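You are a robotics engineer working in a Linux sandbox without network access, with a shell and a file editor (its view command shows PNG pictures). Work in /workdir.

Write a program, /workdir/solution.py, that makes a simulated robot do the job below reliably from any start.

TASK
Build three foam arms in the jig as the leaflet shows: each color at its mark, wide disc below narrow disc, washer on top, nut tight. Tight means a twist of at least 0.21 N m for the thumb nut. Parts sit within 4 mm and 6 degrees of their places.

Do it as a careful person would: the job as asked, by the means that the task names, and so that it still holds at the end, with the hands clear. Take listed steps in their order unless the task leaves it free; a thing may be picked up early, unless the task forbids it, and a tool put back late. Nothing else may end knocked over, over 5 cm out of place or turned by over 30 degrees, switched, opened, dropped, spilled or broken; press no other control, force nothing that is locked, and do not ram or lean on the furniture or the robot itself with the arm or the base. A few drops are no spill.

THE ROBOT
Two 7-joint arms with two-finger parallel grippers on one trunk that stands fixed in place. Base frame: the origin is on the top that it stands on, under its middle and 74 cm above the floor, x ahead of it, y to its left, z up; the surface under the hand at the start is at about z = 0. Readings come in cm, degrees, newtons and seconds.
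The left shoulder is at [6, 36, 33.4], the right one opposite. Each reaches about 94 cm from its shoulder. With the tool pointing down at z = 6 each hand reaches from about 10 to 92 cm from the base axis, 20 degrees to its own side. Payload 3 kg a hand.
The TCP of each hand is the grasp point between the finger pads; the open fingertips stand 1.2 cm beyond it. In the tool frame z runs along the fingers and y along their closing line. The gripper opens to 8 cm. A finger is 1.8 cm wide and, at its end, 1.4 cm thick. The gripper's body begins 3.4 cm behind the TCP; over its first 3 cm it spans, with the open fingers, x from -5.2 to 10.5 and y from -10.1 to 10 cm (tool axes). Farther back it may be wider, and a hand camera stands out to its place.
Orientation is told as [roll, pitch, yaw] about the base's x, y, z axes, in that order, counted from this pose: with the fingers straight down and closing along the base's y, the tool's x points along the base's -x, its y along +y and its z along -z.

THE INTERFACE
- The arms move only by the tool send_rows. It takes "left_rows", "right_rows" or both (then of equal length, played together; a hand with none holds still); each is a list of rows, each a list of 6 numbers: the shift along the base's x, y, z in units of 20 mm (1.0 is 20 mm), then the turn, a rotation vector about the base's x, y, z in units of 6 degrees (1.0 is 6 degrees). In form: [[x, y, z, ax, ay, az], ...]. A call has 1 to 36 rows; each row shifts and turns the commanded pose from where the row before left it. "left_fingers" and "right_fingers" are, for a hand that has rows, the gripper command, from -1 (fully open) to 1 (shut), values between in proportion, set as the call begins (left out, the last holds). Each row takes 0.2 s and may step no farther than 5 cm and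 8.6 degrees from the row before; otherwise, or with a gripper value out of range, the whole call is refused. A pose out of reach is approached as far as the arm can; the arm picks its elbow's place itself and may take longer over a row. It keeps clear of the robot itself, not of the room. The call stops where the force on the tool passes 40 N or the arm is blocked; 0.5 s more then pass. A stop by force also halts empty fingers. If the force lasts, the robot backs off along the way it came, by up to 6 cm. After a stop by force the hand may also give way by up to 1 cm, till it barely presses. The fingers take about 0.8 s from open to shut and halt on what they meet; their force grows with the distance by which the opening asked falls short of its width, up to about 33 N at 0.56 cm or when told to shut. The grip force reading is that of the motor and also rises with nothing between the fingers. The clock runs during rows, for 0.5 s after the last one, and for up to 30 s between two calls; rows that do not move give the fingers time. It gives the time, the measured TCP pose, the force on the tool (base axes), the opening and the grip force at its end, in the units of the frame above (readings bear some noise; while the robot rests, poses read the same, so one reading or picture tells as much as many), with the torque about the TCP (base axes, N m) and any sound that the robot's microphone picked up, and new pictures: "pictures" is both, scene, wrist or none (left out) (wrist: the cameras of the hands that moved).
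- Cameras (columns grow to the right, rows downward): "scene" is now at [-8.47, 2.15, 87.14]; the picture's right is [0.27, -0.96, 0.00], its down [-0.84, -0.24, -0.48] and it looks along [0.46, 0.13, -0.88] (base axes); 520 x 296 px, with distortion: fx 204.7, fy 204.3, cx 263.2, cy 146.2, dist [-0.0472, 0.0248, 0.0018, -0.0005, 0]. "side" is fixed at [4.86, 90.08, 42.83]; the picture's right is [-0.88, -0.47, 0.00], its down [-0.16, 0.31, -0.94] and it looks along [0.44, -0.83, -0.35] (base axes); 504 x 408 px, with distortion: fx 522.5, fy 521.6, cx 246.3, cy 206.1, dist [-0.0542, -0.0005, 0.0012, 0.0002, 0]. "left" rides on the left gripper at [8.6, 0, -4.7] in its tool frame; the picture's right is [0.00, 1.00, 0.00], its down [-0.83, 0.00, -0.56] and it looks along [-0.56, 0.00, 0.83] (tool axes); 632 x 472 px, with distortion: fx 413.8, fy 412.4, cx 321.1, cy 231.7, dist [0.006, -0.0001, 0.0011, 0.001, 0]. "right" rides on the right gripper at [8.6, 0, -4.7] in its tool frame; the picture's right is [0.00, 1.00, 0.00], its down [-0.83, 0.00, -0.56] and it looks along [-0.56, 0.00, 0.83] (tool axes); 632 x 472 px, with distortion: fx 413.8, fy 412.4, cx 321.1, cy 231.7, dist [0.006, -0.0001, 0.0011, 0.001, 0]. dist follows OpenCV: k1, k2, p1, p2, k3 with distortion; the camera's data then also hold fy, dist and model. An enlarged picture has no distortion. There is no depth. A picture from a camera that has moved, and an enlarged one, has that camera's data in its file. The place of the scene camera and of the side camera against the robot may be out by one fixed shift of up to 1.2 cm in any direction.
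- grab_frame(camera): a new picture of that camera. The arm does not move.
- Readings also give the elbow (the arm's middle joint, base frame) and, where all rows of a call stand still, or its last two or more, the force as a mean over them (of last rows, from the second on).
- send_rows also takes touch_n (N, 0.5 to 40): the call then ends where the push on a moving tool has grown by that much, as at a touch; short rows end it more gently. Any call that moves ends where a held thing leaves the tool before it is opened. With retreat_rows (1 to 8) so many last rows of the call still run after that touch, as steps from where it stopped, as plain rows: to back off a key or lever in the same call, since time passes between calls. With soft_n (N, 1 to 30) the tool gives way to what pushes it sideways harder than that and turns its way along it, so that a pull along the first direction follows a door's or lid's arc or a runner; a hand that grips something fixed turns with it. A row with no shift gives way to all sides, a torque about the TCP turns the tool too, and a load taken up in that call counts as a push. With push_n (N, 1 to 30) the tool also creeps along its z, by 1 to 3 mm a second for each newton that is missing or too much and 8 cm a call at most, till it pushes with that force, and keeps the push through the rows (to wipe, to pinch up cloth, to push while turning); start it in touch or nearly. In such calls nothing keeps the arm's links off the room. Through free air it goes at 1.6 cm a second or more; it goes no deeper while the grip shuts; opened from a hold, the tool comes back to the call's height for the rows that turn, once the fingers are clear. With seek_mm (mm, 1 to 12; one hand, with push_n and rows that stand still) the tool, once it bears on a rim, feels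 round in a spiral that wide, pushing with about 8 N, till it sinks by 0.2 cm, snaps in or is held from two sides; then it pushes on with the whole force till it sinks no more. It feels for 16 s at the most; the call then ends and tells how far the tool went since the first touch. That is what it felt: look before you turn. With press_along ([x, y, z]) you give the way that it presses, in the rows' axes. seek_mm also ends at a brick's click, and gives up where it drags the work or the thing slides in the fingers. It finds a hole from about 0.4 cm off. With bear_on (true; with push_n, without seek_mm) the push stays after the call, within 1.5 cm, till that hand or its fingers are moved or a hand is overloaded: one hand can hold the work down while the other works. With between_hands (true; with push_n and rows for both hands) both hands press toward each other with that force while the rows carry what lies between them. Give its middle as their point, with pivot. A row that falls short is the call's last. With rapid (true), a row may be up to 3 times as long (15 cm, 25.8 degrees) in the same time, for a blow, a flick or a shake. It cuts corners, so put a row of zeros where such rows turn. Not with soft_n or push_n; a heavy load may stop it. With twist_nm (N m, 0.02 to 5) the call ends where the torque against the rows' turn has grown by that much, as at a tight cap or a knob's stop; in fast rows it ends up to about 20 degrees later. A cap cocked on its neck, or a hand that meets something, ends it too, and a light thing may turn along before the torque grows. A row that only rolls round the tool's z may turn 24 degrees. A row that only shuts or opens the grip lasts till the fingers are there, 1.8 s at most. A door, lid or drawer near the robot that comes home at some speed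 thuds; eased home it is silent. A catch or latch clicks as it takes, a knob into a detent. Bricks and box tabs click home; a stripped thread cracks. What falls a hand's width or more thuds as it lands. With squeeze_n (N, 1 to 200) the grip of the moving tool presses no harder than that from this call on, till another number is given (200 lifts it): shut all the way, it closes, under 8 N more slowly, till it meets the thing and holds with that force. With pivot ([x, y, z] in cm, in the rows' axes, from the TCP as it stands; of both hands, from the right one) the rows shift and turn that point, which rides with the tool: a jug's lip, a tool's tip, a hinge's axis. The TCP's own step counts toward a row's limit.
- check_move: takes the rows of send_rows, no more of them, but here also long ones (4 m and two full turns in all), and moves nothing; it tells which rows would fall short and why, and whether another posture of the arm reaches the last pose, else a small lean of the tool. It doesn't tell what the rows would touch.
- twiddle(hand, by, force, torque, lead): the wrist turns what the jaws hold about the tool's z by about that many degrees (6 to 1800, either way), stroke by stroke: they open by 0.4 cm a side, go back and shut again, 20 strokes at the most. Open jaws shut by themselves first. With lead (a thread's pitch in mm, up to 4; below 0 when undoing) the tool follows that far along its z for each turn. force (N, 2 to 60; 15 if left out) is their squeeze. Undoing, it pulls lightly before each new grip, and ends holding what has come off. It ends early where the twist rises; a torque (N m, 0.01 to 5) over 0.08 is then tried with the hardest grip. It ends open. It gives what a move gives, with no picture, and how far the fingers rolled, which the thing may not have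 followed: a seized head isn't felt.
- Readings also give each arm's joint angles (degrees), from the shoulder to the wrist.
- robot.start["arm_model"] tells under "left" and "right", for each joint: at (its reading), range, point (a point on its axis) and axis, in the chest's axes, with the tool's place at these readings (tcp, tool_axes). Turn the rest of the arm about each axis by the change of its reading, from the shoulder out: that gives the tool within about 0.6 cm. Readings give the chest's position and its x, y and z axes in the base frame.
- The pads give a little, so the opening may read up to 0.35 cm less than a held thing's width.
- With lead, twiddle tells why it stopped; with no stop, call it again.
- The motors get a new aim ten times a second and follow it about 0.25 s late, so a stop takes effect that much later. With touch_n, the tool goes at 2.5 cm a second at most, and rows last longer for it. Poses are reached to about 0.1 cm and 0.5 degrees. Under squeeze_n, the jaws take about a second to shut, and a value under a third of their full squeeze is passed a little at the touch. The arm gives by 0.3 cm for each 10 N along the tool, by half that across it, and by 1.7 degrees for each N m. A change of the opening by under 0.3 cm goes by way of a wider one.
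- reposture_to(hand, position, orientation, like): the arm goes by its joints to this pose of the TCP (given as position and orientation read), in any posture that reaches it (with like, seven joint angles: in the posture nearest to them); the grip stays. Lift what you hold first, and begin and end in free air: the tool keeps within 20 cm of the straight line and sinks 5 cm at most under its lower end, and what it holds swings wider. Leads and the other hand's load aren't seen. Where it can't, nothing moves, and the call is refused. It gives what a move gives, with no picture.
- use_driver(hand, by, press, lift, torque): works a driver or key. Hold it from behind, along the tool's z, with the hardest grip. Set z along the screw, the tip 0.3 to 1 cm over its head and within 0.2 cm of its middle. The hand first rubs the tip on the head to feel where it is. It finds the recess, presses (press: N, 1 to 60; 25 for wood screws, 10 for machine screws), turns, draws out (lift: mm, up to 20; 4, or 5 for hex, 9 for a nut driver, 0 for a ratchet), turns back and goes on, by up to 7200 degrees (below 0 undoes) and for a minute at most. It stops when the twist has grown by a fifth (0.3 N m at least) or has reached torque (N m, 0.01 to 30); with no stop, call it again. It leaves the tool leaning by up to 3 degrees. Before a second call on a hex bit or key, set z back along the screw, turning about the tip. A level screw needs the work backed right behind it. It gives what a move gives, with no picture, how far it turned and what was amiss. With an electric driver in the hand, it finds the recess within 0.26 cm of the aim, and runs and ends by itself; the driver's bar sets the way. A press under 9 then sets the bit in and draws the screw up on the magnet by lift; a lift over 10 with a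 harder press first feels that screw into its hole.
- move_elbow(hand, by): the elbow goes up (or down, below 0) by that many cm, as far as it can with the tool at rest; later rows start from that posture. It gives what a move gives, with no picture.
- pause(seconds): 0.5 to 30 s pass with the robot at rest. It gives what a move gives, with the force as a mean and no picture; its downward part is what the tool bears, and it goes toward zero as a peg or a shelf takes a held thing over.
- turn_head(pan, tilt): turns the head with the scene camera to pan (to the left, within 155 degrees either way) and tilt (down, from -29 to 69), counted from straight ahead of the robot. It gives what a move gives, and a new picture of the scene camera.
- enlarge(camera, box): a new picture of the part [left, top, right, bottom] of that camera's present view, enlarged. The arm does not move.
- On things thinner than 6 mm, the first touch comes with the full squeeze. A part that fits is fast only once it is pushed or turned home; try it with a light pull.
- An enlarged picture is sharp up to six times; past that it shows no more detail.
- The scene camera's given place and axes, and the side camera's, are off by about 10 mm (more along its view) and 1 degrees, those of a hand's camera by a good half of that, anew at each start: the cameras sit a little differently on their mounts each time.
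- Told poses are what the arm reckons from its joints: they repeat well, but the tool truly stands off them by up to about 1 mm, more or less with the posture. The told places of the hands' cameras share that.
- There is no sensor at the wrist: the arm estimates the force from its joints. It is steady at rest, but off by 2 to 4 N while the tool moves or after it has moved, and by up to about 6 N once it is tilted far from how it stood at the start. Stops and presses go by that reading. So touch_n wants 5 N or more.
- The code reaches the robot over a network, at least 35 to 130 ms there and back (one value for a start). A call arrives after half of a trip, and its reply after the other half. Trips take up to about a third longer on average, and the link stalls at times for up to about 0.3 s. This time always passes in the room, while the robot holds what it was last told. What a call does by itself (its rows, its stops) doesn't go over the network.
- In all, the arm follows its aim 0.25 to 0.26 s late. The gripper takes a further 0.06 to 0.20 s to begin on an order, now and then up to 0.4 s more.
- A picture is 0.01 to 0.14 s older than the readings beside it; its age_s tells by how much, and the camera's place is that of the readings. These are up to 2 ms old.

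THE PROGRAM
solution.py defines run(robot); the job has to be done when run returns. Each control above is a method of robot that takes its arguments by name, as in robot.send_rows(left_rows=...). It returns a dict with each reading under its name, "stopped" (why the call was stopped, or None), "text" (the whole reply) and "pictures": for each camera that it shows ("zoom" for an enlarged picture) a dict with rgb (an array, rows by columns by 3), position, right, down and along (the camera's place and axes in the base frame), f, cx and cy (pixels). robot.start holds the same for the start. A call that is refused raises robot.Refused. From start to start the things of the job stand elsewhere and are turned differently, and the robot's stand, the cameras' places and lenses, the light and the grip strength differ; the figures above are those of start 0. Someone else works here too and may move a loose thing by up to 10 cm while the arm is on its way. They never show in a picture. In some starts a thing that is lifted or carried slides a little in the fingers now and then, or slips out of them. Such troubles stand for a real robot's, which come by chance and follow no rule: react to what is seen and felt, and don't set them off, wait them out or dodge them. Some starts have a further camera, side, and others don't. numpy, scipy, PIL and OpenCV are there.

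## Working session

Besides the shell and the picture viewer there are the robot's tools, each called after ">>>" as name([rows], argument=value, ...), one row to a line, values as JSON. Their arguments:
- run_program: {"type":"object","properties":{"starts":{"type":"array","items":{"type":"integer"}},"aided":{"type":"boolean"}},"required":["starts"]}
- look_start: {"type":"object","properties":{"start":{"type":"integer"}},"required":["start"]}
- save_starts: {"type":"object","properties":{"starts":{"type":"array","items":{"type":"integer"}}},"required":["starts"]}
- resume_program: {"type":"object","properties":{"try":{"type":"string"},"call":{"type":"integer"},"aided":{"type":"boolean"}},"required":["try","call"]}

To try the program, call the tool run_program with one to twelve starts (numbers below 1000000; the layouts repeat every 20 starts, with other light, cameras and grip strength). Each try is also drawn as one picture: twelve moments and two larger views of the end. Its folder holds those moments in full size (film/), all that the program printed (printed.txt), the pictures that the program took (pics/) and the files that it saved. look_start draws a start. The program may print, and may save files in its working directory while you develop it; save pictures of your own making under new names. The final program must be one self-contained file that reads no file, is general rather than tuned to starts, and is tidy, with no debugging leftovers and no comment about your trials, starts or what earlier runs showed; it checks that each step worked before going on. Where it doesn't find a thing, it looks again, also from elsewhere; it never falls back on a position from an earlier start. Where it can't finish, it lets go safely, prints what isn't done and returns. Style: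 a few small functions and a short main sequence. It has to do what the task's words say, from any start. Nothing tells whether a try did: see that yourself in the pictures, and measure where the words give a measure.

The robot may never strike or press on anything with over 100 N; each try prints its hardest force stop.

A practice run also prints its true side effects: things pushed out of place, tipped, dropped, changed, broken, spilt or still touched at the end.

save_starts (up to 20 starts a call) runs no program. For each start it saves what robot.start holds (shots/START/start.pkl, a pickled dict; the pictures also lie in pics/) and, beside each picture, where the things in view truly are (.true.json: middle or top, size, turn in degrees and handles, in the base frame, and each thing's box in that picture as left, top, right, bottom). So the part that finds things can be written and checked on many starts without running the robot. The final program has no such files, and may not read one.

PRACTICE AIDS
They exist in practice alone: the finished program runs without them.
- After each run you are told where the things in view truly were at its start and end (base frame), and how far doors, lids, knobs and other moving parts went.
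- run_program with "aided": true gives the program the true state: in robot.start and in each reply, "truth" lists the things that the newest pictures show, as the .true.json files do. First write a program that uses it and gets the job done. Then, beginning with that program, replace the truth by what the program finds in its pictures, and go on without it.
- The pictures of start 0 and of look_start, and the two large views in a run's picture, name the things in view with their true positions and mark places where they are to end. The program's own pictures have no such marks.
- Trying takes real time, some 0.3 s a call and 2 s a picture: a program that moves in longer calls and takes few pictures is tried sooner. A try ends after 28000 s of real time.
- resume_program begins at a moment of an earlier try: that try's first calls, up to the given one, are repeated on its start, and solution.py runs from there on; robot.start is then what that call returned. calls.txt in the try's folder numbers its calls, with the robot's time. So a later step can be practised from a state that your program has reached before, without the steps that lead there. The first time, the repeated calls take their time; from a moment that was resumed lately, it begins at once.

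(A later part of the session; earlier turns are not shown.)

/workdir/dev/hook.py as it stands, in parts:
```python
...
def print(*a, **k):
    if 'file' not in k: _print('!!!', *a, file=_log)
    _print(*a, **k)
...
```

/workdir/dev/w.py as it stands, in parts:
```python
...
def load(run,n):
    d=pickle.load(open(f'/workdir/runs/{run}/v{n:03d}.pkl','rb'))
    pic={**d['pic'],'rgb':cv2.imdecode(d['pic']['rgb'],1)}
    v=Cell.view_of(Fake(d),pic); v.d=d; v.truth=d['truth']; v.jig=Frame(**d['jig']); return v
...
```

>>> run_program(starts=[96,97,98,99,100,101,102,103,104,105,106,107], aided=true)

```text
start 96: the program ran to its end; ended at 940 s after 709 calls; force stops 0; side effects: none; picture: runs/027_start96/film.png
truly, at the start (base frame, cm): arm spindle middle [24.0, 30.0, 3.6], turned 89.0 degrees; wide green foam disc middle [24.1, -32.6, 1.9], turned -127.0 degrees; narrow green foam disc middle [47.7, -18.0, 2.5], turned 162.0 degrees; thick washer middle [42.1, 37.4, 1.6], turned -30.0 degrees; arm spindle middle [30.5, 30.0, 3.6], turned 89.0 degrees; wide blue foam disc middle [37.7, -13.4, 2.5], turned 98.0 degrees; narrow blue foam disc middle [49.3, -27.0, 2.5], turned 175.0 degrees; thick washer middle [45.5, 28.4, 1.6], turned -90.0 degrees; arm spindle middle [37.0, 30.0, 3.6], turned 89.0 degrees; wide pink foam disc middle [35.8, -32.3, 1.8], turned 3.0 degrees; narrow pink foam disc middle [31.2, -13.5, 2.5], turned -112.0 degrees; thick washer middle [48.8, 15.6, 1.6], turned 106.0 degrees; thumb nut middle [26.4, 11.8, 1.9], turned -22.0 degrees; thumb nut middle [21.3, 4.6, 1.9], turned 19.0 degrees; thumb nut middle [22.1, -11.1, 1.9], turned -56.0 degrees; foam arm leaflet middle [63.6, 2.3, 13.3], turned -90.0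 degrees
truly, at the end (base frame, cm): arm spindle middle [36.0, -4.0, 10.0], turned 87.0 degrees; wide green foam disc middle [36.0, 14.0, 12.1], turned -144.0 degrees; narrow green foam disc middle [36.0, 14.0, 14.6], turned -144.0 degrees; thick washer middle [36.1, 5.0, 16.3], turned -51.0 degrees; arm spindle middle [36.0, 14.0, 10.0], turned 87.0 degrees; wide blue foam disc middle [36.0, 5.0, 12.1], turned 108.0 degrees; narrow blue foam disc middle [36.0, 5.0, 14.6], turned -159.0 degrees; thick washer middle [36.0, 14.0, 16.3], turned -138.0 degrees; arm spindle middle [36.0, 5.0, 10.0], turned 87.0 degrees; wide pink foam disc middle [36.0, -4.0, 12.1], turned 9.0 degrees; narrow pink foam disc middle [36.0, -4.0, 14.6], turned -104.0 degrees; thick washer middle [36.0, -3.9, 16.3], turned 70.0 degrees; thumb nut middle [36.0, 5.0, 17.4], turned -170.0 degrees; thumb nut middle [36.0, -4.0, 17.4], turned -112.0 degrees; thumb nut middle [36.0, 14.0, 17.4], turned 27.0 degrees

start 97: the program ran to its end; ended at 1076 s after 735 calls; force stops 0; side effects: none; picture: runs/027_start97/film.png
truly, at the start (base frame, cm): arm spindle middle [24.0, 40.0, 3.6], turned 89.0 degrees; wide green foam disc middle [22.5, -21.2, 2.1], turned -165.0 degrees; narrow green foam disc middle [44.1, 1.1, 2.5], turned -156.0 degrees; thick washer middle [43.3, 44.0, 1.6], turned 20.0 degrees; arm spindle middle [30.5, 40.0, 3.6], turned 89.0 degrees; wide blue foam disc middle [35.0, -4.5, 2.5], turned -90.0 degrees; narrow blue foam disc middle [51.3, -13.3, 2.5], turned 19.0 degrees; thick washer middle [47.1, 36.7, 1.6], turned 26.0 degrees; arm spindle middle [37.0, 40.0, 3.6], turned 89.0 degrees; wide pink foam disc middle [33.6, -19.9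, 2.5], turned -19.0 degrees; narrow pink foam disc middle [23.4, -7.3, 2.5], turned 110.0 degrees; thick washer middle [45.5, 31.8, 1.6], turned -90.0 degrees; thumb nut middle [22.1, 25.9, 1.9], turned 40.0 degrees; thumb nut middle [24.0, 15.0, 1.9], turned -90.0 degrees; thumb nut middle [24.0, 7.5, 1.9], turned -90.0 degrees; foam arm leaflet middle [63.0, 15.0, 13.3], turned -90.0 degrees
truly, at the end (base frame, cm): arm spindle middle [36.0, 6.0, 10.0], turned 87.0 degrees; wide green foam disc middle [36.1, 24.0, 12.1], turned 146.0 degrees; narrow green foam disc middle [36.1, 24.0, 14.6], turned -161.0 degrees; thick washer middle [36.0, 15.0, 16.3], turned 1.0 degrees; arm spindle middle [36.0, 15.0, 10.0], turned 87.0 degrees; wide blue foam disc middle [36.0, 15.0, 12.1], turned -78.0 degrees; narrow blue foam disc middle [35.9, 15.0, 14.6], turned 97.0 degrees; thick washer middle [36.0, 6.0, 16.3], turned -71.0 degrees; arm spindle middle [36.0, 24.0, 10.0], turned 87.0 degrees; wide pink foam disc middle [36.0, 6.0, 12.1], turned -9.0 degrees; narrow pink foam disc middle [36.0, 6.0, 14.6], turned 151.0 degrees; thick washer middle [36.0, 24.1, 16.3], turned -89.0 degrees; thumb nut middle [36.0, 6.0, 17.4], turned 116.0 degrees; thumb nut middle [36.0, 24.0, 17.4], turned 84.0 degrees; thumb nut middle [36.0, 15.0, 17.4], turned -6.0 degrees
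At 128 s: reposture_to was refused: it found no way there; nothing moved.
At 129 s: reposture_to was refused: it found no way there; nothing moved.
At 320 s: reposture_to was refused: it found no way there; nothing moved.
At 378 s: the narrow pink disc is no longer where it was.

start 98: the program ran to its end; ended at 983 s after 698 calls; force stops 0; side effects: none; picture: runs/027_start98/film.png
truly, at the start (base frame, cm): arm spindle middle [24.0, 25.0, 3.6], turned 89.0 degrees; wide green foam disc middle [25.7, -34.0, 2.5], turned 71.0 degrees; narrow green foam disc middle [47.3, -18.2, 2.5], turned 56.0 degrees; thick washer middle [48.5, 30.8, 1.6], turned 129.0 degrees; arm spindle middle [30.5, 25.0, 3.6], turned 89.0 degrees; wide blue foam disc middle [33.6, -21.6, 2.5], turned -64.0 degrees; narrow blue foam disc middle [43.3, -32.8, 2.5], turned 43.0 degrees; thick washer middle [45.5, 23.4, 1.6], turned -90.0 degrees; arm spindle middle [37.0, 25.0, 3.6], turned 89.0 degrees; wide pink foam disc middle [35.0, -29.0, 2.5], turned -90.0 degrees; narrow pink foam disc middle [22.9, -20.1, 2.5], turned -121.0 degrees; thick washer middle [43.1, 18.2, 1.6], turned 31.0 degrees; thumb nut middle [25.6, 4.9, 1.9], turned 37.0 degrees; thumb nut middle [24.0, 0.0, 1.9], turned -90.0 degrees; thumb nut middle [22.4, -8.2, 1.9], turned 176.0 degrees; foam arm leaflet middle [63.0, 0.0, 13.3], turned -90.0 degrees
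truly, at the end (base frame, cm): arm spindle middle [36.0, -9.0, 10.0], turned 87.0 degrees; wide green foam disc middle [36.0, 9.0, 12.1], turned 67.0 degrees; narrow green foam disc middle [36.0, 9.0, 14.6], turned 52.0 degrees; thick washer middle [36.0, 0.0, 16.3], turned 51.0 degrees; arm spindle middle [36.0, 0.0, 10.0], turned 87.0 degrees; wide blue foam disc middle [35.9, 0.0, 12.1], turned -82.0 degrees; narrow blue foam disc middle [36.0, 0.0, 14.6], turned -6.0 degrees; thick washer middle [36.0, 9.1, 16.3], turned -122.0 degrees; arm spindle middle [36.0, 9.0, 10.0], turned 87.0 degrees; wide pink foam disc middle [36.0, -8.9, 12.1], turned -49.0 degrees; narrow pink foam disc middle [36.0, -8.9, 14.6], turned -49.0 degrees; thick washer middle [36.0, -9.0, 16.3], turned 30.0 degrees; thumb nut middle [36.0, 0.0, 17.4], turned -110.0 degrees; thumb nut middle [36.0, 9.0, 17.4], turned 43.0 degrees; thumb nut middle [36.0, -9.0, 17.4], turned -154.0 degrees

start 99: the program ran to its end; ended at 979 s after 704 calls; force stops 0; side effects: none; picture: runs/027_start99/film.png
truly, at the start (base frame, cm): arm spindle middle [24.0, 30.0, 3.6], turned 89.0 degrees; wide green foam disc middle [29.7, -30.7, 2.3], turned 36.0 degrees; narrow green foam disc middle [47.5, -17.0, 2.5], turned 5.0 degrees; thick washer middle [47.1, 38.3, 1.6], turned 99.0 degrees; arm spindle middle [30.5, 30.0, 3.6], turned 89.0 degrees; wide blue foam disc middle [33.5, -16.2, 2.5], turned 1.0 degrees; narrow blue foam disc middle [47.5, -32.7, 1.3], turned 38.0 degrees; thick washer middle [52.4, 29.7, 1.4], turned -90.0 degrees; arm spindle middle [37.0, 30.0, 3.6], turned 89.0 degrees; wide pink foam disc middle [38.9, -24.4, 2.5], turned 0.0 degrees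; narrow pink foam disc middle [25.5, -9.6, 2.5], turned -107.0 degrees; thick washer middle [43.1, 14.9, 1.6], turned -27.0 degrees; thumb nut middle [25.8, 10.1, 1.9], turned -112.0 degrees; thumb nut middle [27.0, 4.4, 1.9], turned -148.0 degrees; thumb nut middle [21.7, -3.4, 1.9], turned -83.0 degrees; foam arm leaflet middle [63.0, 5.0, 13.3], turned -90.0 degrees
truly, at the end (base frame, cm): arm spindle middle [36.0, -4.0, 10.0], turned 87.0 degrees; wide green foam disc middle [36.0, 14.0, 12.1], turned -4.0 degrees; narrow green foam disc middle [36.0, 13.9, 14.6], turned -1.0 degrees; thick washer middle [36.0, 13.9, 16.3], turned 49.0 degrees; arm spindle middle [35.9, 5.0, 10.0], turned 87.0 degrees; wide blue foam disc middle [35.9, 5.0, 12.1], turned -3.0 degrees; narrow blue foam disc middle [35.9, 5.0, 14.6], turned 94.0 degrees; thick washer middle [36.0, -4.0, 16.3], turned 148.0 degrees; arm spindle middle [35.9, 14.0, 10.0], turned 87.0 degrees; wide pink foam disc middle [36.0, -4.0, 12.1], turned 41.0 degrees; narrow pink foam disc middle [36.0, -4.0, 14.6], turned -109.0 degrees; thick washer middle [35.9, 4.9, 16.3], turned -29.0 degrees; thumb nut middle [35.9, 14.0, 17.4], turned 115.0 degrees; thumb nut middle [35.9, 5.0, 17.4], turned 67.0 degrees; thumb nut middle [36.0, -4.0, 17.4], turned 30.0 degrees

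start 100: the program ran to its end; ended at 972 s after 696 calls; force stops 0; side effects: none; picture: runs/027_start100/film.png
truly, at the start (base frame, cm): arm spindle middle [24.0, 35.0, 3.6], turned 89.0 degrees; wide green foam disc middle [27.2, -22.8, 2.5], turned 94.0 degrees; narrow green foam disc middle [44.0, -12.2, 2.5], turned 88.0 degrees; thick washer middle [55.0, 42.7, 0.4], turned -134.0 degrees; arm spindle middle [30.5, 35.0, 3.6], turned 89.0 degrees; wide blue foam disc middle [35.0, -9.5, 2.5], turned -90.0 degrees; narrow blue foam disc middle [49.1, -26.7, 1.9], turned -4.0 degrees; thick washer middle [46.9, 30.7, 1.6], turned 31.0 degrees; arm spindle middle [37.0, 35.0, 3.6], turned 89.0 degrees; wide pink foam disc middle [34.0, -23.4, 2.5], turned 92.0 degrees; narrow pink foam disc middle [28.7, -8.6, 2.5], turned -164.0 degrees; thick washer middle [49.0, 25.7, 1.6], turned 178.0 degrees; thumb nut middle [26.2, 22.2, 1.9], turned -73.0 degrees; thumb nut middle [27.3, 4.2, 1.9], turned -32.0 degrees; thumb nut middle [22.4, -0.3, 1.9], turned -176.0 degrees; foam arm leaflet middle [63.0, 10.0, 13.3], turned -90.0 degrees
truly, at the end (base frame, cm): arm spindle middle [36.0, 1.0, 10.0], turned 87.0 degrees; wide green foam disc middle [36.0, 19.0, 12.1], turned -166.0 degrees; narrow green foam disc middle [36.0, 19.0, 14.6], turned 144.0 degrees; thick washer middle [36.0, 10.0, 16.3], turned -155.0 degrees; arm spindle middle [36.0, 10.0, 10.0], turned 87.0 degrees; wide blue foam disc middle [36.0, 10.0, 12.1], turned -66.0 degrees; narrow blue foam disc middle [36.0, 10.0, 14.6], turned 79.0 degrees; thick washer middle [36.1, 19.0, 16.3], turned 31.0 degrees; arm spindle middle [36.0, 19.0, 10.0], turned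 87.0 degrees; wide pink foam disc middle [36.0, 1.0, 12.1], turned 101.0 degrees; narrow pink foam disc middle [36.0, 1.0, 14.6], turned 176.0 degrees; thick washer middle [36.1, 1.0, 16.3], turned -154.0 degrees; thumb nut middle [36.0, 1.0, 17.4], turned 118.0 degrees; thumb nut middle [36.0, 19.0, 17.4], turned -7.0 degrees; thumb nut middle [36.0, 10.0, 17.4], turned -29.0 degrees

start 101: the program ran to its end; ended at 1037 s after 774 calls; force stops 0; side effects: none; picture: runs/027_start101/film.png
truly, at the start (base frame, cm): arm spindle middle [24.0, 30.0, 3.6], turned 89.0 degrees; wide green foam disc middle [23.1, -26.0, 2.5], turned -35.0 degrees; narrow green foam disc middle [45.0, -14.5, 2.5], turned -90.0 degrees; thick washer middle [49.2, 34.1, 1.6], turned -16.0 degrees; arm spindle middle [30.5, 30.0, 3.6], turned 89.0 degrees; wide blue foam disc middle [36.2, -13.4, 2.5], turned 73.0 degrees; narrow blue foam disc middle [40.5, -32.9, 1.3], turned -31.0 degrees; thick washer middle [45.5, 28.4, 1.6], turned -90.0 degrees; arm spindle middle [37.0, 30.0, 3.6], turned 89.0 degrees; wide pink foam disc middle [35.0, -24.0, 2.5], turned -90.0 degrees; narrow pink foam disc middle [25.9, -17.8, 2.5], turned 8.0 degrees; thick washer middle [46.9, 13.8, 1.6], turned 155.0 degrees; thumb nut middle [21.9, 10.7, 1.9], turned -166.0 degrees; thumb nut middle [24.0, 5.0, 1.9], turned -90.0 degrees; thumb nut middle [23.7, -9.1, 1.9], turned -106.0 degrees; foam arm leaflet middle [63.2, 5.7, 13.3], turned -89.0 degrees
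truly, at the end (base frame, cm): arm spindle middle [36.0, -4.0, 10.0], turned 87.0 degrees; wide green foam disc middle [36.0, 14.1, 12.1], turned -71.0 degrees; narrow green foam disc middle [36.0, 14.0, 14.6], turned -36.0 degrees; thick washer middle [36.1, 14.1, 16.3], turned -22.0 degrees; arm spindle middle [36.0, 5.0, 10.0], turned 87.0 degrees; wide blue foam disc middle [36.0, 5.0, 12.1], turned 83.0 degrees; narrow blue foam disc middle [36.1, 5.1, 14.6], turned 39.0 degrees; thick washer middle [36.1, 5.0, 16.3], turned -117.0 degrees; arm spindle middle [36.0, 14.0, 10.0], turned 87.0 degrees; wide pink foam disc middle [35.9, -4.0, 12.1], turned -66.0 degrees; narrow pink foam disc middle [36.0, -4.0, 14.6], turned 3.0 degrees; thick washer middle [36.0, -4.0, 16.3], turned 117.0 degrees; thumb nut middle [36.0, -4.0, 17.4], turned 10.0 degrees; thumb nut middle [36.0, 5.0, 17.4], turned -64.0 degrees; thumb nut middle [36.0, 14.0, 17.4], turned 116.0 degrees
At 411 s: the washer is no longer where it was.
At 769 s: the nut lay badly in the fingers.

start 102: the program ran to its end; ended at 1126 s after 850 calls; force stops 0; side effects: none; picture: runs/027_start102/film.png
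truly, at the start (base frame, cm): arm spindle middle [19.0, 25.0, 3.6], turned 89.0 degrees; wide green foam disc middle [23.0, -38.4, 1.3], turned 67.0 degrees; narrow green foam disc middle [43.4, -16.2, 2.5], turned 151.0 degrees; thick washer middle [41.9, 33.4, 1.6], turned -75.0 degrees; arm spindle middle [25.5, 25.0, 3.6], turned 89.0 degrees; wide blue foam disc middle [32.7, -21.8, 2.5], turned -172.0 degrees; narrow blue foam disc middle [42.5, -26.8, 2.5], turned -132.0 degrees; thick washer middle [38.0, 26.6, 1.6], turned 14.0 degrees; arm spindle middle [32.0, 25.0, 3.6], turned 89.0 degrees; wide pink foam disc middle [28.2, -30.9, 2.5], turned -4.0 degrees; narrow pink foam disc middle [23.0, -19.9, 2.5], turned -14.0 degrees; thick washer middle [42.1, 10.0, 1.6], turned 4.0 degrees; thumb nut middle [19.0, 7.5, 1.9], turned -90.0 degrees; thumb nut middle [16.8, 2.0, 1.9], turned 54.0 degrees; thumb nut middle [19.8, -12.3, 1.9], turned 21.0 degrees; foam arm leaflet middle [58.2, 2.3, 13.3], turned -91.0 degrees
truly, at the end (base frame, cm): arm spindle middle [31.0, 0.0, 10.0], turned 87.0 degrees; wide green foam disc middle [31.0, 9.0, 12.1], turned 122.0 degrees; narrow green foam disc middle [30.9, 9.1, 14.6], turned 99.0 degrees; thick washer middle [31.0, 9.0, 16.3], turned -81.0 degrees; arm spindle middle [31.0, 9.0, 10.0], turned 87.0 degrees; wide blue foam disc middle [31.0, 0.0, 12.1], turned 152.0 degrees; narrow blue foam disc middle [31.0, 0.1, 14.6], turned 161.0 degrees; thick washer middle [31.0, -8.9, 16.3], turned 14.0 degrees; arm spindle middle [31.0, -9.0, 10.0], turned 90.0 degrees; wide pink foam disc middle [31.1, -9.0, 12.2], turned 9.0 degrees; narrow pink foam disc middle [31.1, -8.9, 14.7], turned 46.0 degrees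; thick washer middle [31.0, 0.1, 16.3], turned 11.0 degrees; thumb nut middle [31.0, 9.0, 17.4], turned -31.0 degrees; thumb nut middle [35.9, -23.0, 1.9], turned -79.0 degrees; thumb nut middle [31.0, 0.0, 17.4], turned 40.0 degrees
At 593 s: the nut lay badly in the fingers.
At 762 s: the nut slipped out of the fingers.
At 803 s: the nut lay badly in the fingers.
At 847 s: the nut lay badly in the fingers.
At 857 s: there is no room to grasp a nut.
At 882 s: the nut is no longer where it was.
At 899 s: the nut is no longer where it was.
At 945 s: the nut lay badly in the fingers.
At 974 s: the nut is no longer where it was.
At 1017 s: the nut lay badly in the fingers.
At 1042 s: the nut is no longer where it was.
Not done: pink nut

start 103: the program ran to its end; ended at 912 s after 706 calls; force stops 0; side effects: none; picture: runs/027_start103/film.png
truly, at the start (base frame, cm): arm spindle middle [24.0, 25.0, 3.6], turned 89.0 degrees; wide green foam disc middle [23.9, -32.0, 2.5], turned -112.0 degrees; narrow green foam disc middle [47.5, -22.2, 2.5], turned -136.0 degrees; thick washer middle [48.7, 24.7, 1.6], turned -127.0 degrees; arm spindle middle [30.5, 25.0, 3.6], turned 89.0 degrees; wide blue foam disc middle [31.9, -17.5, 2.5], turned -90.0 degrees; narrow blue foam disc middle [46.3, -37.0, 1.8], turned 152.0 degrees; thick washer middle [42.2, 23.0, 1.6], turned 123.0 degrees; arm spindle middle [37.0, 25.0, 3.6], turned 89.0 degrees; wide pink foam disc middle [34.8, -36.9, 1.9], turned -88.0 degrees; narrow pink foam disc middle [23.1, -19.8, 2.5], turned -76.0 degrees; thick washer middle [49.5, 14.9, 1.6], turned 17.0 degrees; thumb nut middle [23.5, 10.6, 1.9], turned 71.0 degrees; thumb nut middle [26.4, 5.3, 1.9],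 turned 97.0 degrees; thumb nut middle [27.3, -7.1, 1.9], turned 134.0 degrees; foam arm leaflet middle [63.7, -2.0, 13.3], turned -90.0 degrees
truly, at the end (base frame, cm): arm spindle middle [36.0, -9.0, 10.0], turned 87.0 degrees; wide green foam disc middle [36.0, 9.0, 12.1], turned -118.0 degrees; narrow green foam disc middle [36.0, 9.0, 14.6], turned -67.0 degrees; thick washer middle [36.0, 9.0, 16.3], turned -163.0 degrees; arm spindle middle [36.0, 0.0, 10.0], turned 87.0 degrees; wide blue foam disc middle [36.0, 0.0, 12.1], turned -64.0 degrees; narrow blue foam disc middle [36.0, 0.0, 14.6], turned 175.0 degrees; thick washer middle [35.9, 0.1, 16.3], turned 73.0 degrees; arm spindle middle [36.0, 9.0, 10.0], turned 87.0 degrees; wide pink foam disc middle [36.0, -9.0, 12.1], turned -45.0 degrees; narrow pink foam disc middle [35.9, -9.0, 14.6], turned -95.0 degrees; thick washer middle [36.0, -9.0, 16.3], turned 0.0 degrees; thumb nut middle [36.0, -9.0, 17.4], turned 40.0 degrees; thumb nut middle [36.0, 9.0, 17.4], turned 114.0 degrees; thumb nut middle [36.0, 0.0, 17.4], turned 145.0 degrees

start 104: the program ran to its end; ended at 991 s after 738 calls; force stops 0; side effects: none; picture: runs/027_start104/film.png
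truly, at the start (base frame, cm): arm spindle middle [19.0, 25.0, 3.6], turned 89.0 degrees; wide green foam disc middle [23.3, -38.0, 1.3], turned -113.0 degrees; narrow green foam disc middle [39.4, -11.3, 2.5], turned -45.0 degrees; thick washer middle [44.8, 31.4, 1.6], turned 155.0 degrees; arm spindle middle [25.5, 25.0, 3.6], turned 89.0 degrees; wide blue foam disc middle [31.5, -17.8, 2.5], turned -99.0 degrees; narrow blue foam disc middle [43.2, -27.2, 2.5], turned -63.0 degrees; thick washer middle [43.3, 22.7, 1.6], turned 150.0 degrees; arm spindle middle [32.0, 25.0, 3.6], turned 89.0 degrees; wide pink foam disc middle [34.9, -29.0, 2.5], turned -110.0 degrees; narrow pink foam disc middle [23.0, -19.7, 2.5], turned 146.0 degrees; thick washer middle [44.6, 15.2, 1.6], turned -69.0 degrees; thumb nut middle [19.0, 7.5, 1.9], turned -90.0 degrees; thumb nut middle [19.0, 0.0, 1.9], turned -90.0 degrees; thumb nut middle [17.9, -5.1, 1.9], turned -100.0 degrees; foam arm leaflet middle [58.0, 0.0, 13.3], turned -90.0 degrees
truly, at the end (base frame, cm): arm spindle middle [31.0, 0.0, 10.0], turned 87.0 degrees; wide green foam disc middle [31.0, 9.1, 12.1], turned -47.0 degrees; narrow green foam disc middle [31.0, 9.0, 14.6], turned -65.0 degrees; thick washer middle [31.0, 9.0, 16.3], turned 75.0 degrees; arm spindle middle [31.0, 9.0, 10.0], turned 87.0 degrees; wide blue foam disc middle [31.0, 0.1, 12.1], turned -127.0 degrees; narrow blue foam disc middle [31.0, 0.0, 14.6], turned -113.0 degrees; thick washer middle [31.0, 0.1, 16.3], turned 85.0 degrees; arm spindle middle [31.0, -9.0, 10.0], turned 87.0 degrees; wide pink foam disc middle [31.0, -8.9, 12.1], turned -99.0 degrees; narrow pink foam disc middle [31.0, -8.9, 14.6], turned 171.0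 degrees; thick washer middle [31.0, -8.9, 16.3], turned -105.0 degrees; thumb nut middle [31.0, 0.0, 17.4], turned -22.0 degrees; thumb nut middle [31.0, -9.0, 17.4], turned -96.0 degrees; thumb nut middle [31.0, 9.0, 17.4], turned 12.0 degrees
At 737 s: the nut lay badly in the fingers.

start 105: the program ran to its end; ended at 945 s after 703 calls; force stops 0; side effects: none; picture: runs/027_start105/film.png
truly, at the start (base frame, cm): arm spindle middle [24.0, 30.0, 3.6], turned 89.0 degrees; wide green foam disc middle [30.1, -23.9, 2.5], turned 177.0 degrees; narrow green foam disc middle [49.4, -17.6, 2.5], turned -97.0 degrees; thick washer middle [51.5, 35.9, 1.6], turned -66.0 degrees; arm spindle middle [30.5, 30.0, 3.6], turned 89.0 degrees; wide blue foam disc middle [37.0, -14.3, 2.5], turned -176.0 degrees; narrow blue foam disc middle [49.3, -31.9, 1.9], turned -82.0 degrees; thick washer middle [43.4, 32.2, 1.6], turned 2.0 degrees; arm spindle middle [37.0, 30.0, 3.6], turned 89.0 degrees; wide pink foam disc middle [35.8, -32.7, 1.3], turned -35.0 degrees; narrow pink foam disc middle [29.6, -16.2, 2.5], turned -169.0 degrees; thick washer middle [48.4, 23.5, 1.6], turned -29.0 degrees; thumb nut middle [26.8, 12.1, 1.9], turned 120.0 degrees; thumb nut middle [22.1, 5.5, 1.9], turned -90.0 degrees; thumb nut middle [26.5, 1.1, 1.9], turned 108.0 degrees; foam arm leaflet middle [63.4, 4.8, 13.3], turned -89.0 degrees
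truly, at the end (base frame, cm): arm spindle middle [36.0, -4.0, 10.0], turned 87.0 degrees; wide green foam disc middle [36.0, 14.0, 12.1], turned -80.0 degrees; narrow green foam disc middle [35.9, 14.0, 14.6], turned -55.0 degrees; thick washer middle [35.9, 14.0, 16.3], turned -145.0 degrees; arm spindle middle [36.0, 5.0, 10.0], turned 87.0 degrees; wide blue foam disc middle [36.0, 5.0, 12.1], turned 162.0 degrees; narrow blue foam disc middle [36.0, 5.0, 14.6], turned -13.0 degrees; thick washer middle [36.0, 5.0, 16.3], turned -62.0 degrees; arm spindle middle [36.0, 14.0, 10.0], turned 87.0 degrees; wide pink foam disc middle [36.1, -4.0, 12.1], turned -25.0 degrees; narrow pink foam disc middle [36.0, -4.1, 14.6], turned -159.0 degrees; thick washer middle [36.0, -4.0, 16.3], turned -110.0 degrees; thumb nut middle [36.0, 5.0, 17.4], turned -38.0 degrees; thumb nut middle [36.0, -4.0, 17.4], turned 35.0 degrees; thumb nut middle [36.0, 14.0, 17.4], turned 143.0 degrees

start 106: the program ran to its end; ended at 940 s after 699 calls; force stops 0; side effects: none; picture: runs/027_start106/film.png
truly, at the start (base frame, cm): arm spindle middle [24.0, 30.0, 3.6], turned 89.0 degrees; wide green foam disc middle [24.2, -24.7, 2.5], turned -123.0 degrees; narrow green foam disc middle [44.0, -15.0, 2.5], turned -173.0 degrees; thick washer middle [45.2, 37.8, 1.6], turned 170.0 degrees; arm spindle middle [30.5, 30.0, 3.6], turned 89.0 degrees; wide blue foam disc middle [36.0, -15.6, 2.5], turned 77.0 degrees; narrow blue foam disc middle [48.8, -28.6, 2.5], turned -49.0 degrees; thick washer middle [49.2, 21.9, 1.6], turned 2.0 degrees; arm spindle middle [37.0, 30.0, 3.6], turned 89.0 degrees; wide pink foam disc middle [33.0, -30.8, 2.2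], turned -4.0 degrees; narrow pink foam disc middle [21.5, -9.3, 2.5], turned 47.0 degrees; thick washer middle [49.2, 16.9, 1.6], turned 178.0 degrees; thumb nut middle [21.5, 9.9, 1.9], turned -122.0 degrees; thumb nut middle [26.7, 7.1, 1.9], turned -36.0 degrees; thumb nut middle [26.8, -0.8, 1.9], turned 34.0 degrees; foam arm leaflet middle [63.4, 9.5, 13.3], turned -89.0 degrees
truly, at the end (base frame, cm): arm spindle middle [36.0, -4.0, 10.0], turned 87.0 degrees; wide green foam disc middle [36.1, 14.0, 12.1], turned -55.0 degrees; narrow green foam disc middle [36.1, 14.0, 14.6], turned -118.0 degrees; thick washer middle [36.1, 14.0, 16.3], turned 134.0 degrees; arm spindle middle [36.0, 5.0, 10.0], turned 87.0 degrees; wide blue foam disc middle [36.0, 5.0, 12.1], turned 101.0 degrees; narrow blue foam disc middle [35.9, 5.0, 14.6], turned 21.0 degrees; thick washer middle [35.9, 5.0, 16.3], turned -63.0 degrees; arm spindle middle [36.0, 14.0, 10.0], turned 87.0 degrees; wide pink foam disc middle [36.1, -4.0, 12.1], turned -40.0 degrees; narrow pink foam disc middle [36.0, -4.0, 14.6], turned 13.0 degrees; thick washer middle [36.0, -4.0, 16.3], turned -156.0 degrees; thumb nut middle [36.0, -4.0, 17.4], turned -19.0 degrees; thumb nut middle [36.0, 5.0, 17.4], turned 160.0 degrees; thumb nut middle [36.0, 14.0, 17.4], turned 83.0 degrees

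start 107: the program ran to its end; ended at 913 s after 702 calls; force stops 0; side effects: none; picture: runs/027_start107/film.png
truly, at the start (base frame, cm): arm spindle middle [24.0, 30.0, 3.6], turned 89.0 degrees; wide green foam disc middle [21.3, -21.9, 2.5], turned 47.0 degrees; narrow green foam disc middle [44.0, -15.8, 2.5], turned 87.0 degrees; thick washer middle [44.3, 38.8, 1.6], turned 83.0 degrees; arm spindle middle [30.5, 30.0, 3.6], turned 89.0 degrees; wide blue foam disc middle [35.0, -14.5, 2.5], turned -90.0 degrees; narrow blue foam disc middle [43.7, -28.9, 2.5], turned 33.0 degrees; thick washer middle [49.1, 29.0, 1.6], turned 3.0 degrees; arm spindle middle [37.0, 30.0, 3.6], turned 89.0 degrees; wide pink foam disc middle [33.7, -27.2, 2.5], turned -76.0 degrees; narrow pink foam disc middle [21.7, -8.1, 2.5], turned 20.0 degrees; thick washer middle [42.9, 24.2, 1.6], turned -172.0 degrees; thumb nut middle [27.8, 8.7, 1.9], turned -176.0 degrees; thumb nut middle [23.0, 7.1, 1.9], turned 14.0 degrees; thumb nut middle [25.2, 0.9, 1.9], turned -91.0 degrees; foam arm leaflet middle [63.6, 3.9, 13.3], turned -91.0 degrees
truly, at the end (base frame, cm): arm spindle middle [36.0, -4.0, 10.0], turned 87.0 degrees; wide green foam disc middle [36.0, 14.1, 12.1], turned 42.0 degrees; narrow green foam disc middle [36.0, 14.1, 14.6], turned 68.0 degrees; thick washer middle [36.0, -4.0, 16.3], turned -27.0 degrees; arm spindle middle [36.0, 5.0, 10.0], turned 87.0 degrees; wide blue foam disc middle [36.0, 5.0, 12.1], turned -64.0 degrees; narrow blue foam disc middle [36.0, 5.0, 14.6], turned 119.0 degrees; thick washer middle [35.9, 14.1, 16.3], turned -4.0 degrees; arm spindle middle [36.0, 14.0, 10.0], turned 87.0 degrees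; wide pink foam disc middle [35.9, -4.0, 12.1], turned -81.0 degrees; narrow pink foam disc middle [36.0, -4.0, 14.6], turned 15.0 degrees; thick washer middle [36.0, 5.0, 16.3], turned 108.0 degrees; thumb nut middle [36.0, -4.0, 17.4], turned 8.0 degrees; thumb nut middle [36.0, 5.0, 17.4], turned -158.0 degrees; thumb nut middle [36.0, 14.0, 17.4], turned -34.0 degrees
```

```bash
cd /workdir && cp keep/solution_026.py solution.py
```

```text
(no output)
```

```bash
cd /workdir; cat > dev/audit.py <<'E'
import json,glob,sys,numpy as np
import matplotlib
E
cat > dev/audit.py <<'E'
import json,glob,sys,numpy as np
L=[];T=[];est=[]
for f in sorted(glob.glob('runs/%s_start*/audit.json'%sys.argv[1])):
    s=''
    for c,D in json.load(open(f)).items():
        y0=D[0][1]; w=lambda y:None if y is None or y0 is None else int((y-y0+180)%360-180)
        lo=np.array([d[2] for d in D if d[0]<0]); ti=np.array([d[2] for d in D if d[0]>0])
        L.append(lo-lo[-5:].mean());T.append(ti-ti[:5].mean())
        a=np.arange(15)*4.; best=min(((np.sum((r:=ti-0.0095*np.maximum(a-k,0))**2)-r.sum()**2/15,k) for k in range(0,70)))
        e=0.0095*max(56-best[1],0); est.append(e)
        s+=' | %s back %s end %s T %.2f top %.2f'%(c[0],w(D[16][1]),w(D[-2][1]),e,T[-1][-3:].mean())
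    print(f.split('/')[1][-3:],'grip',D[1][3],s)
np.set_printoptions(precision=2,suppress=True,linewidth=200)
print('loosen',np.mean(L,0));print('tighten',np.mean(T,0));print('sd',np.std(T,0));print(len(est),np.mean(est),np.std(est),min(est),max(est))
E
python3 dev/audit.py 027
```

```text
100 grip 30.0  | g back 61 end 5 T 0.29 top 0.19 | b back 45 end -7 T 0.53 top 0.44 | p back 48 end -7 T 0.42 top 0.34
101 grip 39.7  | g back 53 end -5 T 0.46 top 0.40 | b back 54 end -3 T 0.41 top 0.39 | p back 53 end -5 T 0.38 top 0.38
102 grip 26.9  | g back 35 end -2 T 0.53 top 0.16 | b back 57 end 0 T 0.25 top 0.18
103 grip 42.0  | g back 60 end 2 T 0.53 top 0.35 | b back 57 end -1 T 0.46 top 0.42 | p back 57 end -2 T 0.39 top 0.39
104 grip 32.5  | g back 47 end -9 T 0.40 top 0.34 | b back 60 end 2 T 0.11 top 0.14 | p back 60 end 4 T 0.33 top 0.25
105 grip 41.1  | g back 61 end 8 T 0.34 top 0.31 | b back 60 end 9 T 0.38 top 0.22 | p back 60 end 9 T 0.53 top 0.40
106 grip 43.0  | g back 60 end 2 T 0.27 top 0.28 | b back 60 end 2 T 0.42 top 0.27 | p back 54 end -5 T 0.29 top 0.30
107 grip 39.7  | g back 51 end -7 T 0.33 top 0.30 | b back 59 end 9 T 0.22 top 0.14 | p back 60 end 1 T 0.25 top 0.21
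t96 grip 44.6  | g back 50 end -8 T 0.45 top 0.48 | b back 58 end -1 T 0.24 top 0.28 | p back 60 end 3 T 0.26 top 0.16
t97 grip 28.3  | g back 60 end 5 T 0.36 top 0.34 | b back 57 end -1 T 0.29 top 0.21 | p back 56 end 0 T 0.40 top 0.32
t98 grip 30.1  | g back 48 end -6 T 0.47 top 0.49 | b back 57 end 1 T 0.33 top 0.26 | p back 55 end -1 T 0.28 top 0.31
t99 grip 33.7  | g back 59 end 0 T 0.42 top 0.32 | b back 60 end 1 T 0.27 top 0.22 | p back 60 end 4 T 0.28 top 0.28
loosen [ 0.03 -0.21 -0.2  -0.23 -0.18 -0.16 -0.12 -0.09 -0.07 -0.03 -0.02 -0.   -0.    0.01  0.02]
tighten [-0.04  0.01 -0.01  0.01  0.03  0.05  0.08  0.1   0.12  0.15  0.21  0.23  0.27  0.29  0.34]
sd [0.07 0.07 0.07 0.07 0.06 0.08 0.1  0.11 0.1  0.11 0.09 0.12 0.11 0.11 0.1 ]
35 0.35910000000000003 0.09981266738960827 0.11399999999999999 0.532
```

```bash
cd /workdir && grep -v "^ *[0-9.]* *#" runs/027_start102/log.txt | awk '$1>540 || $1=="!!!"' | grep -v "disc\|spindle\|washer" | cut -c1-200 | head -90
```

```text
 556.2 sight_stack v146 nut [30.98  9.04 17.38] tilt 0.0 sh 0.88 ERR [-0.02  0.04 -0.02] truetilt 0 off [-0.01 -0.01 -0.06] cpu 0.0
 556.2 ===== blue nut call 411
 570.7 refit v147 nut [ 19.77 -12.26   1.9 ] tilt 0.0 sh 0.90 ERR [-0.03  0.04 -0.  ] truetilt 0 moved [-0.03 -0.04  0.  ] cpu 0.0
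 572.0 refit v148 nut [ 19.82 -12.27   1.9 ] tilt 0.0 sh 0.86 ERR [ 0.02  0.03 -0.  ] truetilt 0 moved [ 0.05 -0.01  0.  ] cpu 0.0
 578.3 measure_held v149 nut [ 19.81 -12.19  23.36] tilt 0.4 sh 0.98 ERR [0.01 0.01 0.06] truetilt 0 intool [0.02 0.02 0.69] [ 0.16  0.   -0.99] cpu 0.0
!!! At 593 s: the nut lay badly in the fingers.
 594.0 ===== blue nut call 426
 596.5 sight_stack v151 nut [31.03  0.15 17.65] tilt 0.0 sh 0.20 ERR [ 0.03 -8.85  0.25] truetilt 0 off [0.04 0.1  0.2 ] cpu 0.0
 598.5 sight_stack v152 nut [31.02  0.12 17.61] tilt 0.0 sh 0.24 ERR [ 0.02 -8.88  0.21] truetilt 0 off [0.03 0.07 0.17] cpu 0.1
 602.0 sight_stack v153 nut [31.02  0.16 17.85] tilt 0.0 sh 0.33 ERR [ 0.02 -8.84  0.45] truetilt 0 off [0.03 0.11 0.41] cpu 0.1
 604.0 identify v156 nut [ 39.04 -22.77   2.4 ] -> nut [ 39.01 -22.87   1.9 ] tilt 0.0 sh 0.88 ERR [ 0.01  0.03 -0.  ] truetilt 0 cpu 0.0
 604.0 identify v157 nut [17.04  2.03  2.4 ] -> nut [16.8   2.08  1.9 ] tilt 0.0 sh 0.98 ERR [-0.    0.08 -0.  ] truetilt 0 cpu 0.0
 604.0 identify v158 nut [33.64 -8.37  2.4 ] -> None cpu 0.4
 604.0 identify v159 nut [ 26.84 -12.57   2.4 ] -> None cpu 0.8
 604.0 identify v160 nut [26.44 12.63  2.4 ] -> None cpu 0.6
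 604.0 identify v161 nut [18.64 19.83  2.4 ] -> None cpu 0.4
 604.0 identify v162 nut [33.04 19.83  2.4 ] -> None cpu 0.5
 604.0 identify v163 nut [26.44 -4.37  2.4 ] -> None cpu 0.5
 604.0 identify v164 nut [25.84  0.03  2.4 ] -> None cpu 0.4
 604.0 identify v165 nut [47.44 -1.57  2.4 ] -> None cpu 0.4
 618.6 refit v166 nut [ 39.01 -22.86   1.9 ] tilt 0.0 sh 0.91 ERR [ 0.01  0.04 -0.  ] truetilt 0 moved [0.01 0.01 0.  ] cpu 0.0
 619.9 refit v167 nut [ 39.01 -22.86   1.9 ] tilt 0.0 sh 0.87 ERR [ 0.01  0.04 -0.  ] truetilt 0 moved [-0.01  0.    0.  ] cpu 0.0
 625.6 measure_held v168 nut [ 39.   -22.75  23.33] tilt 0.3 sh 0.92 ERR [-0.    0.05  0.03] truetilt 0 intool [0.03 0.04 0.7 ] [-0.01  0.   -1.  ] cpu 0.0
 628.0 measure_held v169 nut [31.01  0.09 23.35] tilt 0.8 sh 0.88 ERR [0.01 0.09 0.05] truetilt 1 intool [0.01 0.   0.69] [ 0.  0. -1.] cpu 0.0
 634.0 sight_stack v171 nut [31.02  0.04 18.11] tilt 0.0 sh 0.78 ERR [0.02 0.04 0.01] truetilt 0 off [ 0.03 -0.01  0.67] cpu 0.0
 738.3 sight_stack v172 nut [31.05  0.09 17.47] tilt 0.0 sh 0.87 ERR [0.05 0.09 0.07] truetilt 0 off [0.05 0.04 0.02] cpu 0.1
 738.3 ===== pink nut call 514
 749.1 refit v173 nut [16.8   2.05  1.9 ] tilt 0.0 sh 0.92 ERR [ 0.    0.05 -0.  ] truetilt 0 moved [ 0.01 -0.03  0.  ] cpu 0.0
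 750.5 refit v174 nut [16.8   2.05  1.9 ] tilt 0.0 sh 0.92 ERR [ 0.    0.05 -0.  ] truetilt 0 moved [-0.  0.  0.] cpu 0.0
 757.4 measure_held v175 nut [18.68  2.57 22.94] tilt 0.7 sh 0.82 ERR [-0.12  0.07  0.14] truetilt 1 intool [-0.35  0.06  0.93] [ 0.33 -0.   -0.94] cpu 0.0
!!! At 762 s: the nut slipped out of the fingers.
 764.8 ===== pink nut call 529
 766.8 sight_stack v177 nut [31.31 -8.91 17.37] tilt 0.0 sh 0.18 ERR [ 0.31 -8.91 -0.03] truetilt 0 off [ 0.32  0.04 -0.07] cpu 0.0
 769.1 sight_stack v178 nut [31.2  -9.14 17.4 ] tilt 0.0 sh 0.19 ERR [ 0.2  -9.14  0.  ] truetilt 0 off [ 0.21 -0.18 -0.04] cpu 0.0
 770.1 sight_stack v179 nut [31.2  -9.12 17.41] tilt 0.0 sh 0.22 ERR [ 0.2  -9.12  0.01] truetilt 0 off [ 0.22 -0.17 -0.03] cpu 0.1
 772.0 identify v181 nut [ 39.52 -21.95   2.4 ] -> nut [ 39.6  -21.96   1.9 ] tilt 0.0 sh 0.77 ERR [-0.1   0.24 -0.  ] truetilt 180 cpu 0.9
 772.0 identify v182 nut [33.52  8.45  2.4 ] -> None cpu 0.8
 772.0 identify v183 nut [ 29.12 -12.35   2.4 ] -> None cpu 0.4
 772.0 identify v184 nut [26.52 12.65  2.4 ] -> None cpu 0.8
 772.0 identify v185 nut [ 26.32 -12.75   2.4 ] -> None cpu 0.6
 772.0 identify v186 nut [18.72 19.85  2.4 ] -> None cpu 0.4
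 772.0 identify v187 nut [ 12.72 -30.55   2.4 ] -> None cpu 0.7
 772.0 identify v188 nut [26.52  4.45  2.4 ] -> None cpu 0.4
 772.0 identify v189 nut [ 47.12 -15.15   2.4 ] -> None cpu 0.4
 782.0 refit v190 nut [ 39.37 -22.17   1.9 ] tilt 0.0 sh 0.58 ERR [-0.33  0.03 -0.  ] truetilt 180 moved [-0.23 -0.21  0.  ] cpu 0.0
 782.9 refit v191 nut [ 39.35 -22.28   1.9 ] tilt 0.0 sh 0.61 ERR [-0.35 -0.08 -0.  ] truetilt 180 moved [-0.02 -0.11  0.  ] cpu 0.0
 788.6 measure_held v192 nut [ 40.43 -21.86  23.35] tilt 1.5 sh 0.73 ERR [0.73 0.24 0.05] truetilt 180 intool [-1.19  0.05  0.67] [-0.02  0.01 -1.  ] cpu 0.7
!!! At 803 s: the nut lay badly in the fingers.
 804.5 ===== pink nut call 562
 806.2 sight_stack v194 nut [31.29 -8.87 17.45] tilt 0.0 sh 0.20 ERR [ 0.29 -8.87  0.05] truetilt 0 off [0.3  0.08 0.01] cpu 0.1
 808.4 sight_stack v195 nut [31.19 -9.13 17.39] tilt 0.0 sh 0.21 ERR [ 0.19 -9.13 -0.01] truetilt 0 off [ 0.21 -0.18 -0.05] cpu 0.0
 809.3 sight_stack v196 nut [31.18 -9.14 17.39] tilt 0.0 sh 0.24 ERR [ 0.18 -9.14 -0.01] truetilt 0 off [ 0.2  -0.19 -0.05] cpu 0.1
 811.2 identify v198 nut [ 24.63 -22.16   2.4 ] -> nut [ 24.42 -22.56   1.49] tilt 1.1 sh 0.82 ERR [ 0.02  0.04 -0.41] truetilt 180 cpu 0.9
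 811.2 identify v199 nut [33.63 -8.36  2.4 ] -> None cpu 0.4
 811.2 identify v200 nut [ 26.63 -12.56   2.4 ] -> nut [ 26.94 -12.69   1.83] tilt 70.9 sh 0.78 ERR [ 2.54  9.91 -0.07] truetilt 180 cpu 0.8
 811.2 identify v201 nut [26.43 12.64  2.4 ] -> None cpu 0.4
 811.2 identify v202 nut [18.63 19.84  2.4 ] -> None cpu 0.4
 811.2 identify v203 nut [33.03 19.84  2.4 ] -> None cpu 0.5
 811.2 identify v204 nut [26.43 -4.36  2.4 ] -> None cpu 0.4
 811.2 identify v205 nut [26.43  4.64  2.4 ] -> None cpu 0.4
 811.2 identify v206 nut [26.03  0.04  2.4 ] -> None cpu 0.4
 811.2 identify v207 nut [47.43 -3.36  2.4 ] -> None cpu 0.4
 811.2 identify v208 nut [47.43 11.04  2.4 ] -> None cpu 0.4
 823.5 refit v209 nut [ 24.38 -22.6    1.55] tilt 0.9 sh 0.81 ERR [-0.02 -0.   -0.35] truetilt 180 moved [-0.04 -0.05  0.06] cpu 0.0
 824.9 refit v210 nut [ 24.38 -22.57   1.55] tilt 0.9 sh 0.86 ERR [-0.02  0.03 -0.35] truetilt 180 moved [0.   0.03 0.  ] cpu 0.0
 830.6 measure_held v211 nut [ 24.82 -23.17  22.15] tilt 8.9 sh 0.81 ERR [ 0.32 -0.57 -1.15] truetilt 180 intool [-0.73  0.    1.87] [-0.17  0.   -0.99] cpu 0.7
!!! At 847 s: the nut lay badly in the fingers.
 848.1 ===== pink nut call 597
 853.3 sight_stack v213 nut [31.29 -8.87 17.45] tilt 0.0 sh 0.20 ERR [ 0.29 -8.87  0.05] truetilt 0 off [0.31 0.08 0.01] cpu 0.0
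 855.6 sight_stack v214 nut [31.17 -9.1  17.41] tilt 0.0 sh 0.22 ERR [ 0.17 -9.1   0.01] truetilt 0 off [ 0.18 -0.15 -0.03] cpu 0.0
 856.6 sight_stack v215 nut [31.18 -9.12 17.41] tilt 0.0 sh 0.21 ERR [ 0.18 -9.12  0.01] truetilt 0 off [ 0.19 -0.17 -0.03] cpu 0.0
!!! At 857 s: there is no room to grasp a nut.
 857.5 ===== pink nut call 605
 857.5 sight_stack v216 nut [31.17 -9.1  17.43] tilt 0.0 sh 0.23 ERR [ 0.17 -9.1   0.03] truetilt 0 off [ 0.19 -0.15 -0.01] cpu 0.0
 859.8 sight_stack v217 nut [31.32 -8.88 17.48] tilt 0.0 sh 0.20 ERR [ 0.32 -8.88  0.08] truetilt 0 off [0.33 0.07 0.04] cpu 0.0
 862.1 sight_stack v218 nut [31.18 -9.12 17.4 ] tilt 0.0 sh 0.25 ERR [ 0.18 -9.12 -0.  ] truetilt 0 off [ 0.19 -0.17 -0.05] cpu 0.0
 862.1 sight_stack v219 nut [31.19 -9.12 17.4 ] tilt 0.0 sh 0.20 ERR [ 0.19 -9.12  0.  ] truetilt 0 off [ 0.21 -0.17 -0.04] cpu 0.0
 864.1 identify v221 nut [ 35.75 -22.58   2.4 ] -> nut [ 35.71 -22.31   2.66] tilt 33.0 sh 0.82 ERR [-0.19  0.59  0.76] truetilt 180 cpu 0.7
 864.1 identify v222 nut [33.55 -7.98  2.4 ] -> None cpu 0.7
 864.1 identify v223 nut [26.95 12.62  2.4 ] -> None cpu 0.7
 864.1 identify v224 nut [ 28.35 -12.58   2.4 ] -> None cpu 0.4
 864.1 identify v225 nut [ 26.15 -12.58   2.4 ] -> None cpu 0.3
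 864.1 identify v226 nut [18.75 19.82  2.4 ] -> None cpu 0.3
 864.1 identify v227 nut [32.75 19.82  2.4 ] -> None cpu 0.3
 864.1 identify v228 nut [ 12.35 -29.38   2.4 ] -> None cpu 0.6
 864.1 identify v229 nut [26.35 -4.38  2.4 ] -> None cpu 0.4
 864.1 identify v230 nut [26.35  4.42  2.4 ] -> None cpu 0.6
 881.7 refit v231 None moved None cpu 0.0
 881.7 identify v232 nut [ 36.12 -23.02   2.4 ] -> nut [ 35.95 -22.86   1.8 ] tilt 29.5 sh 0.89 ERR [ 0.05  0.04 -0.1 ] truetilt 180 cpu 0.6
!!! At 882 s: the nut is no longer where it was.
```

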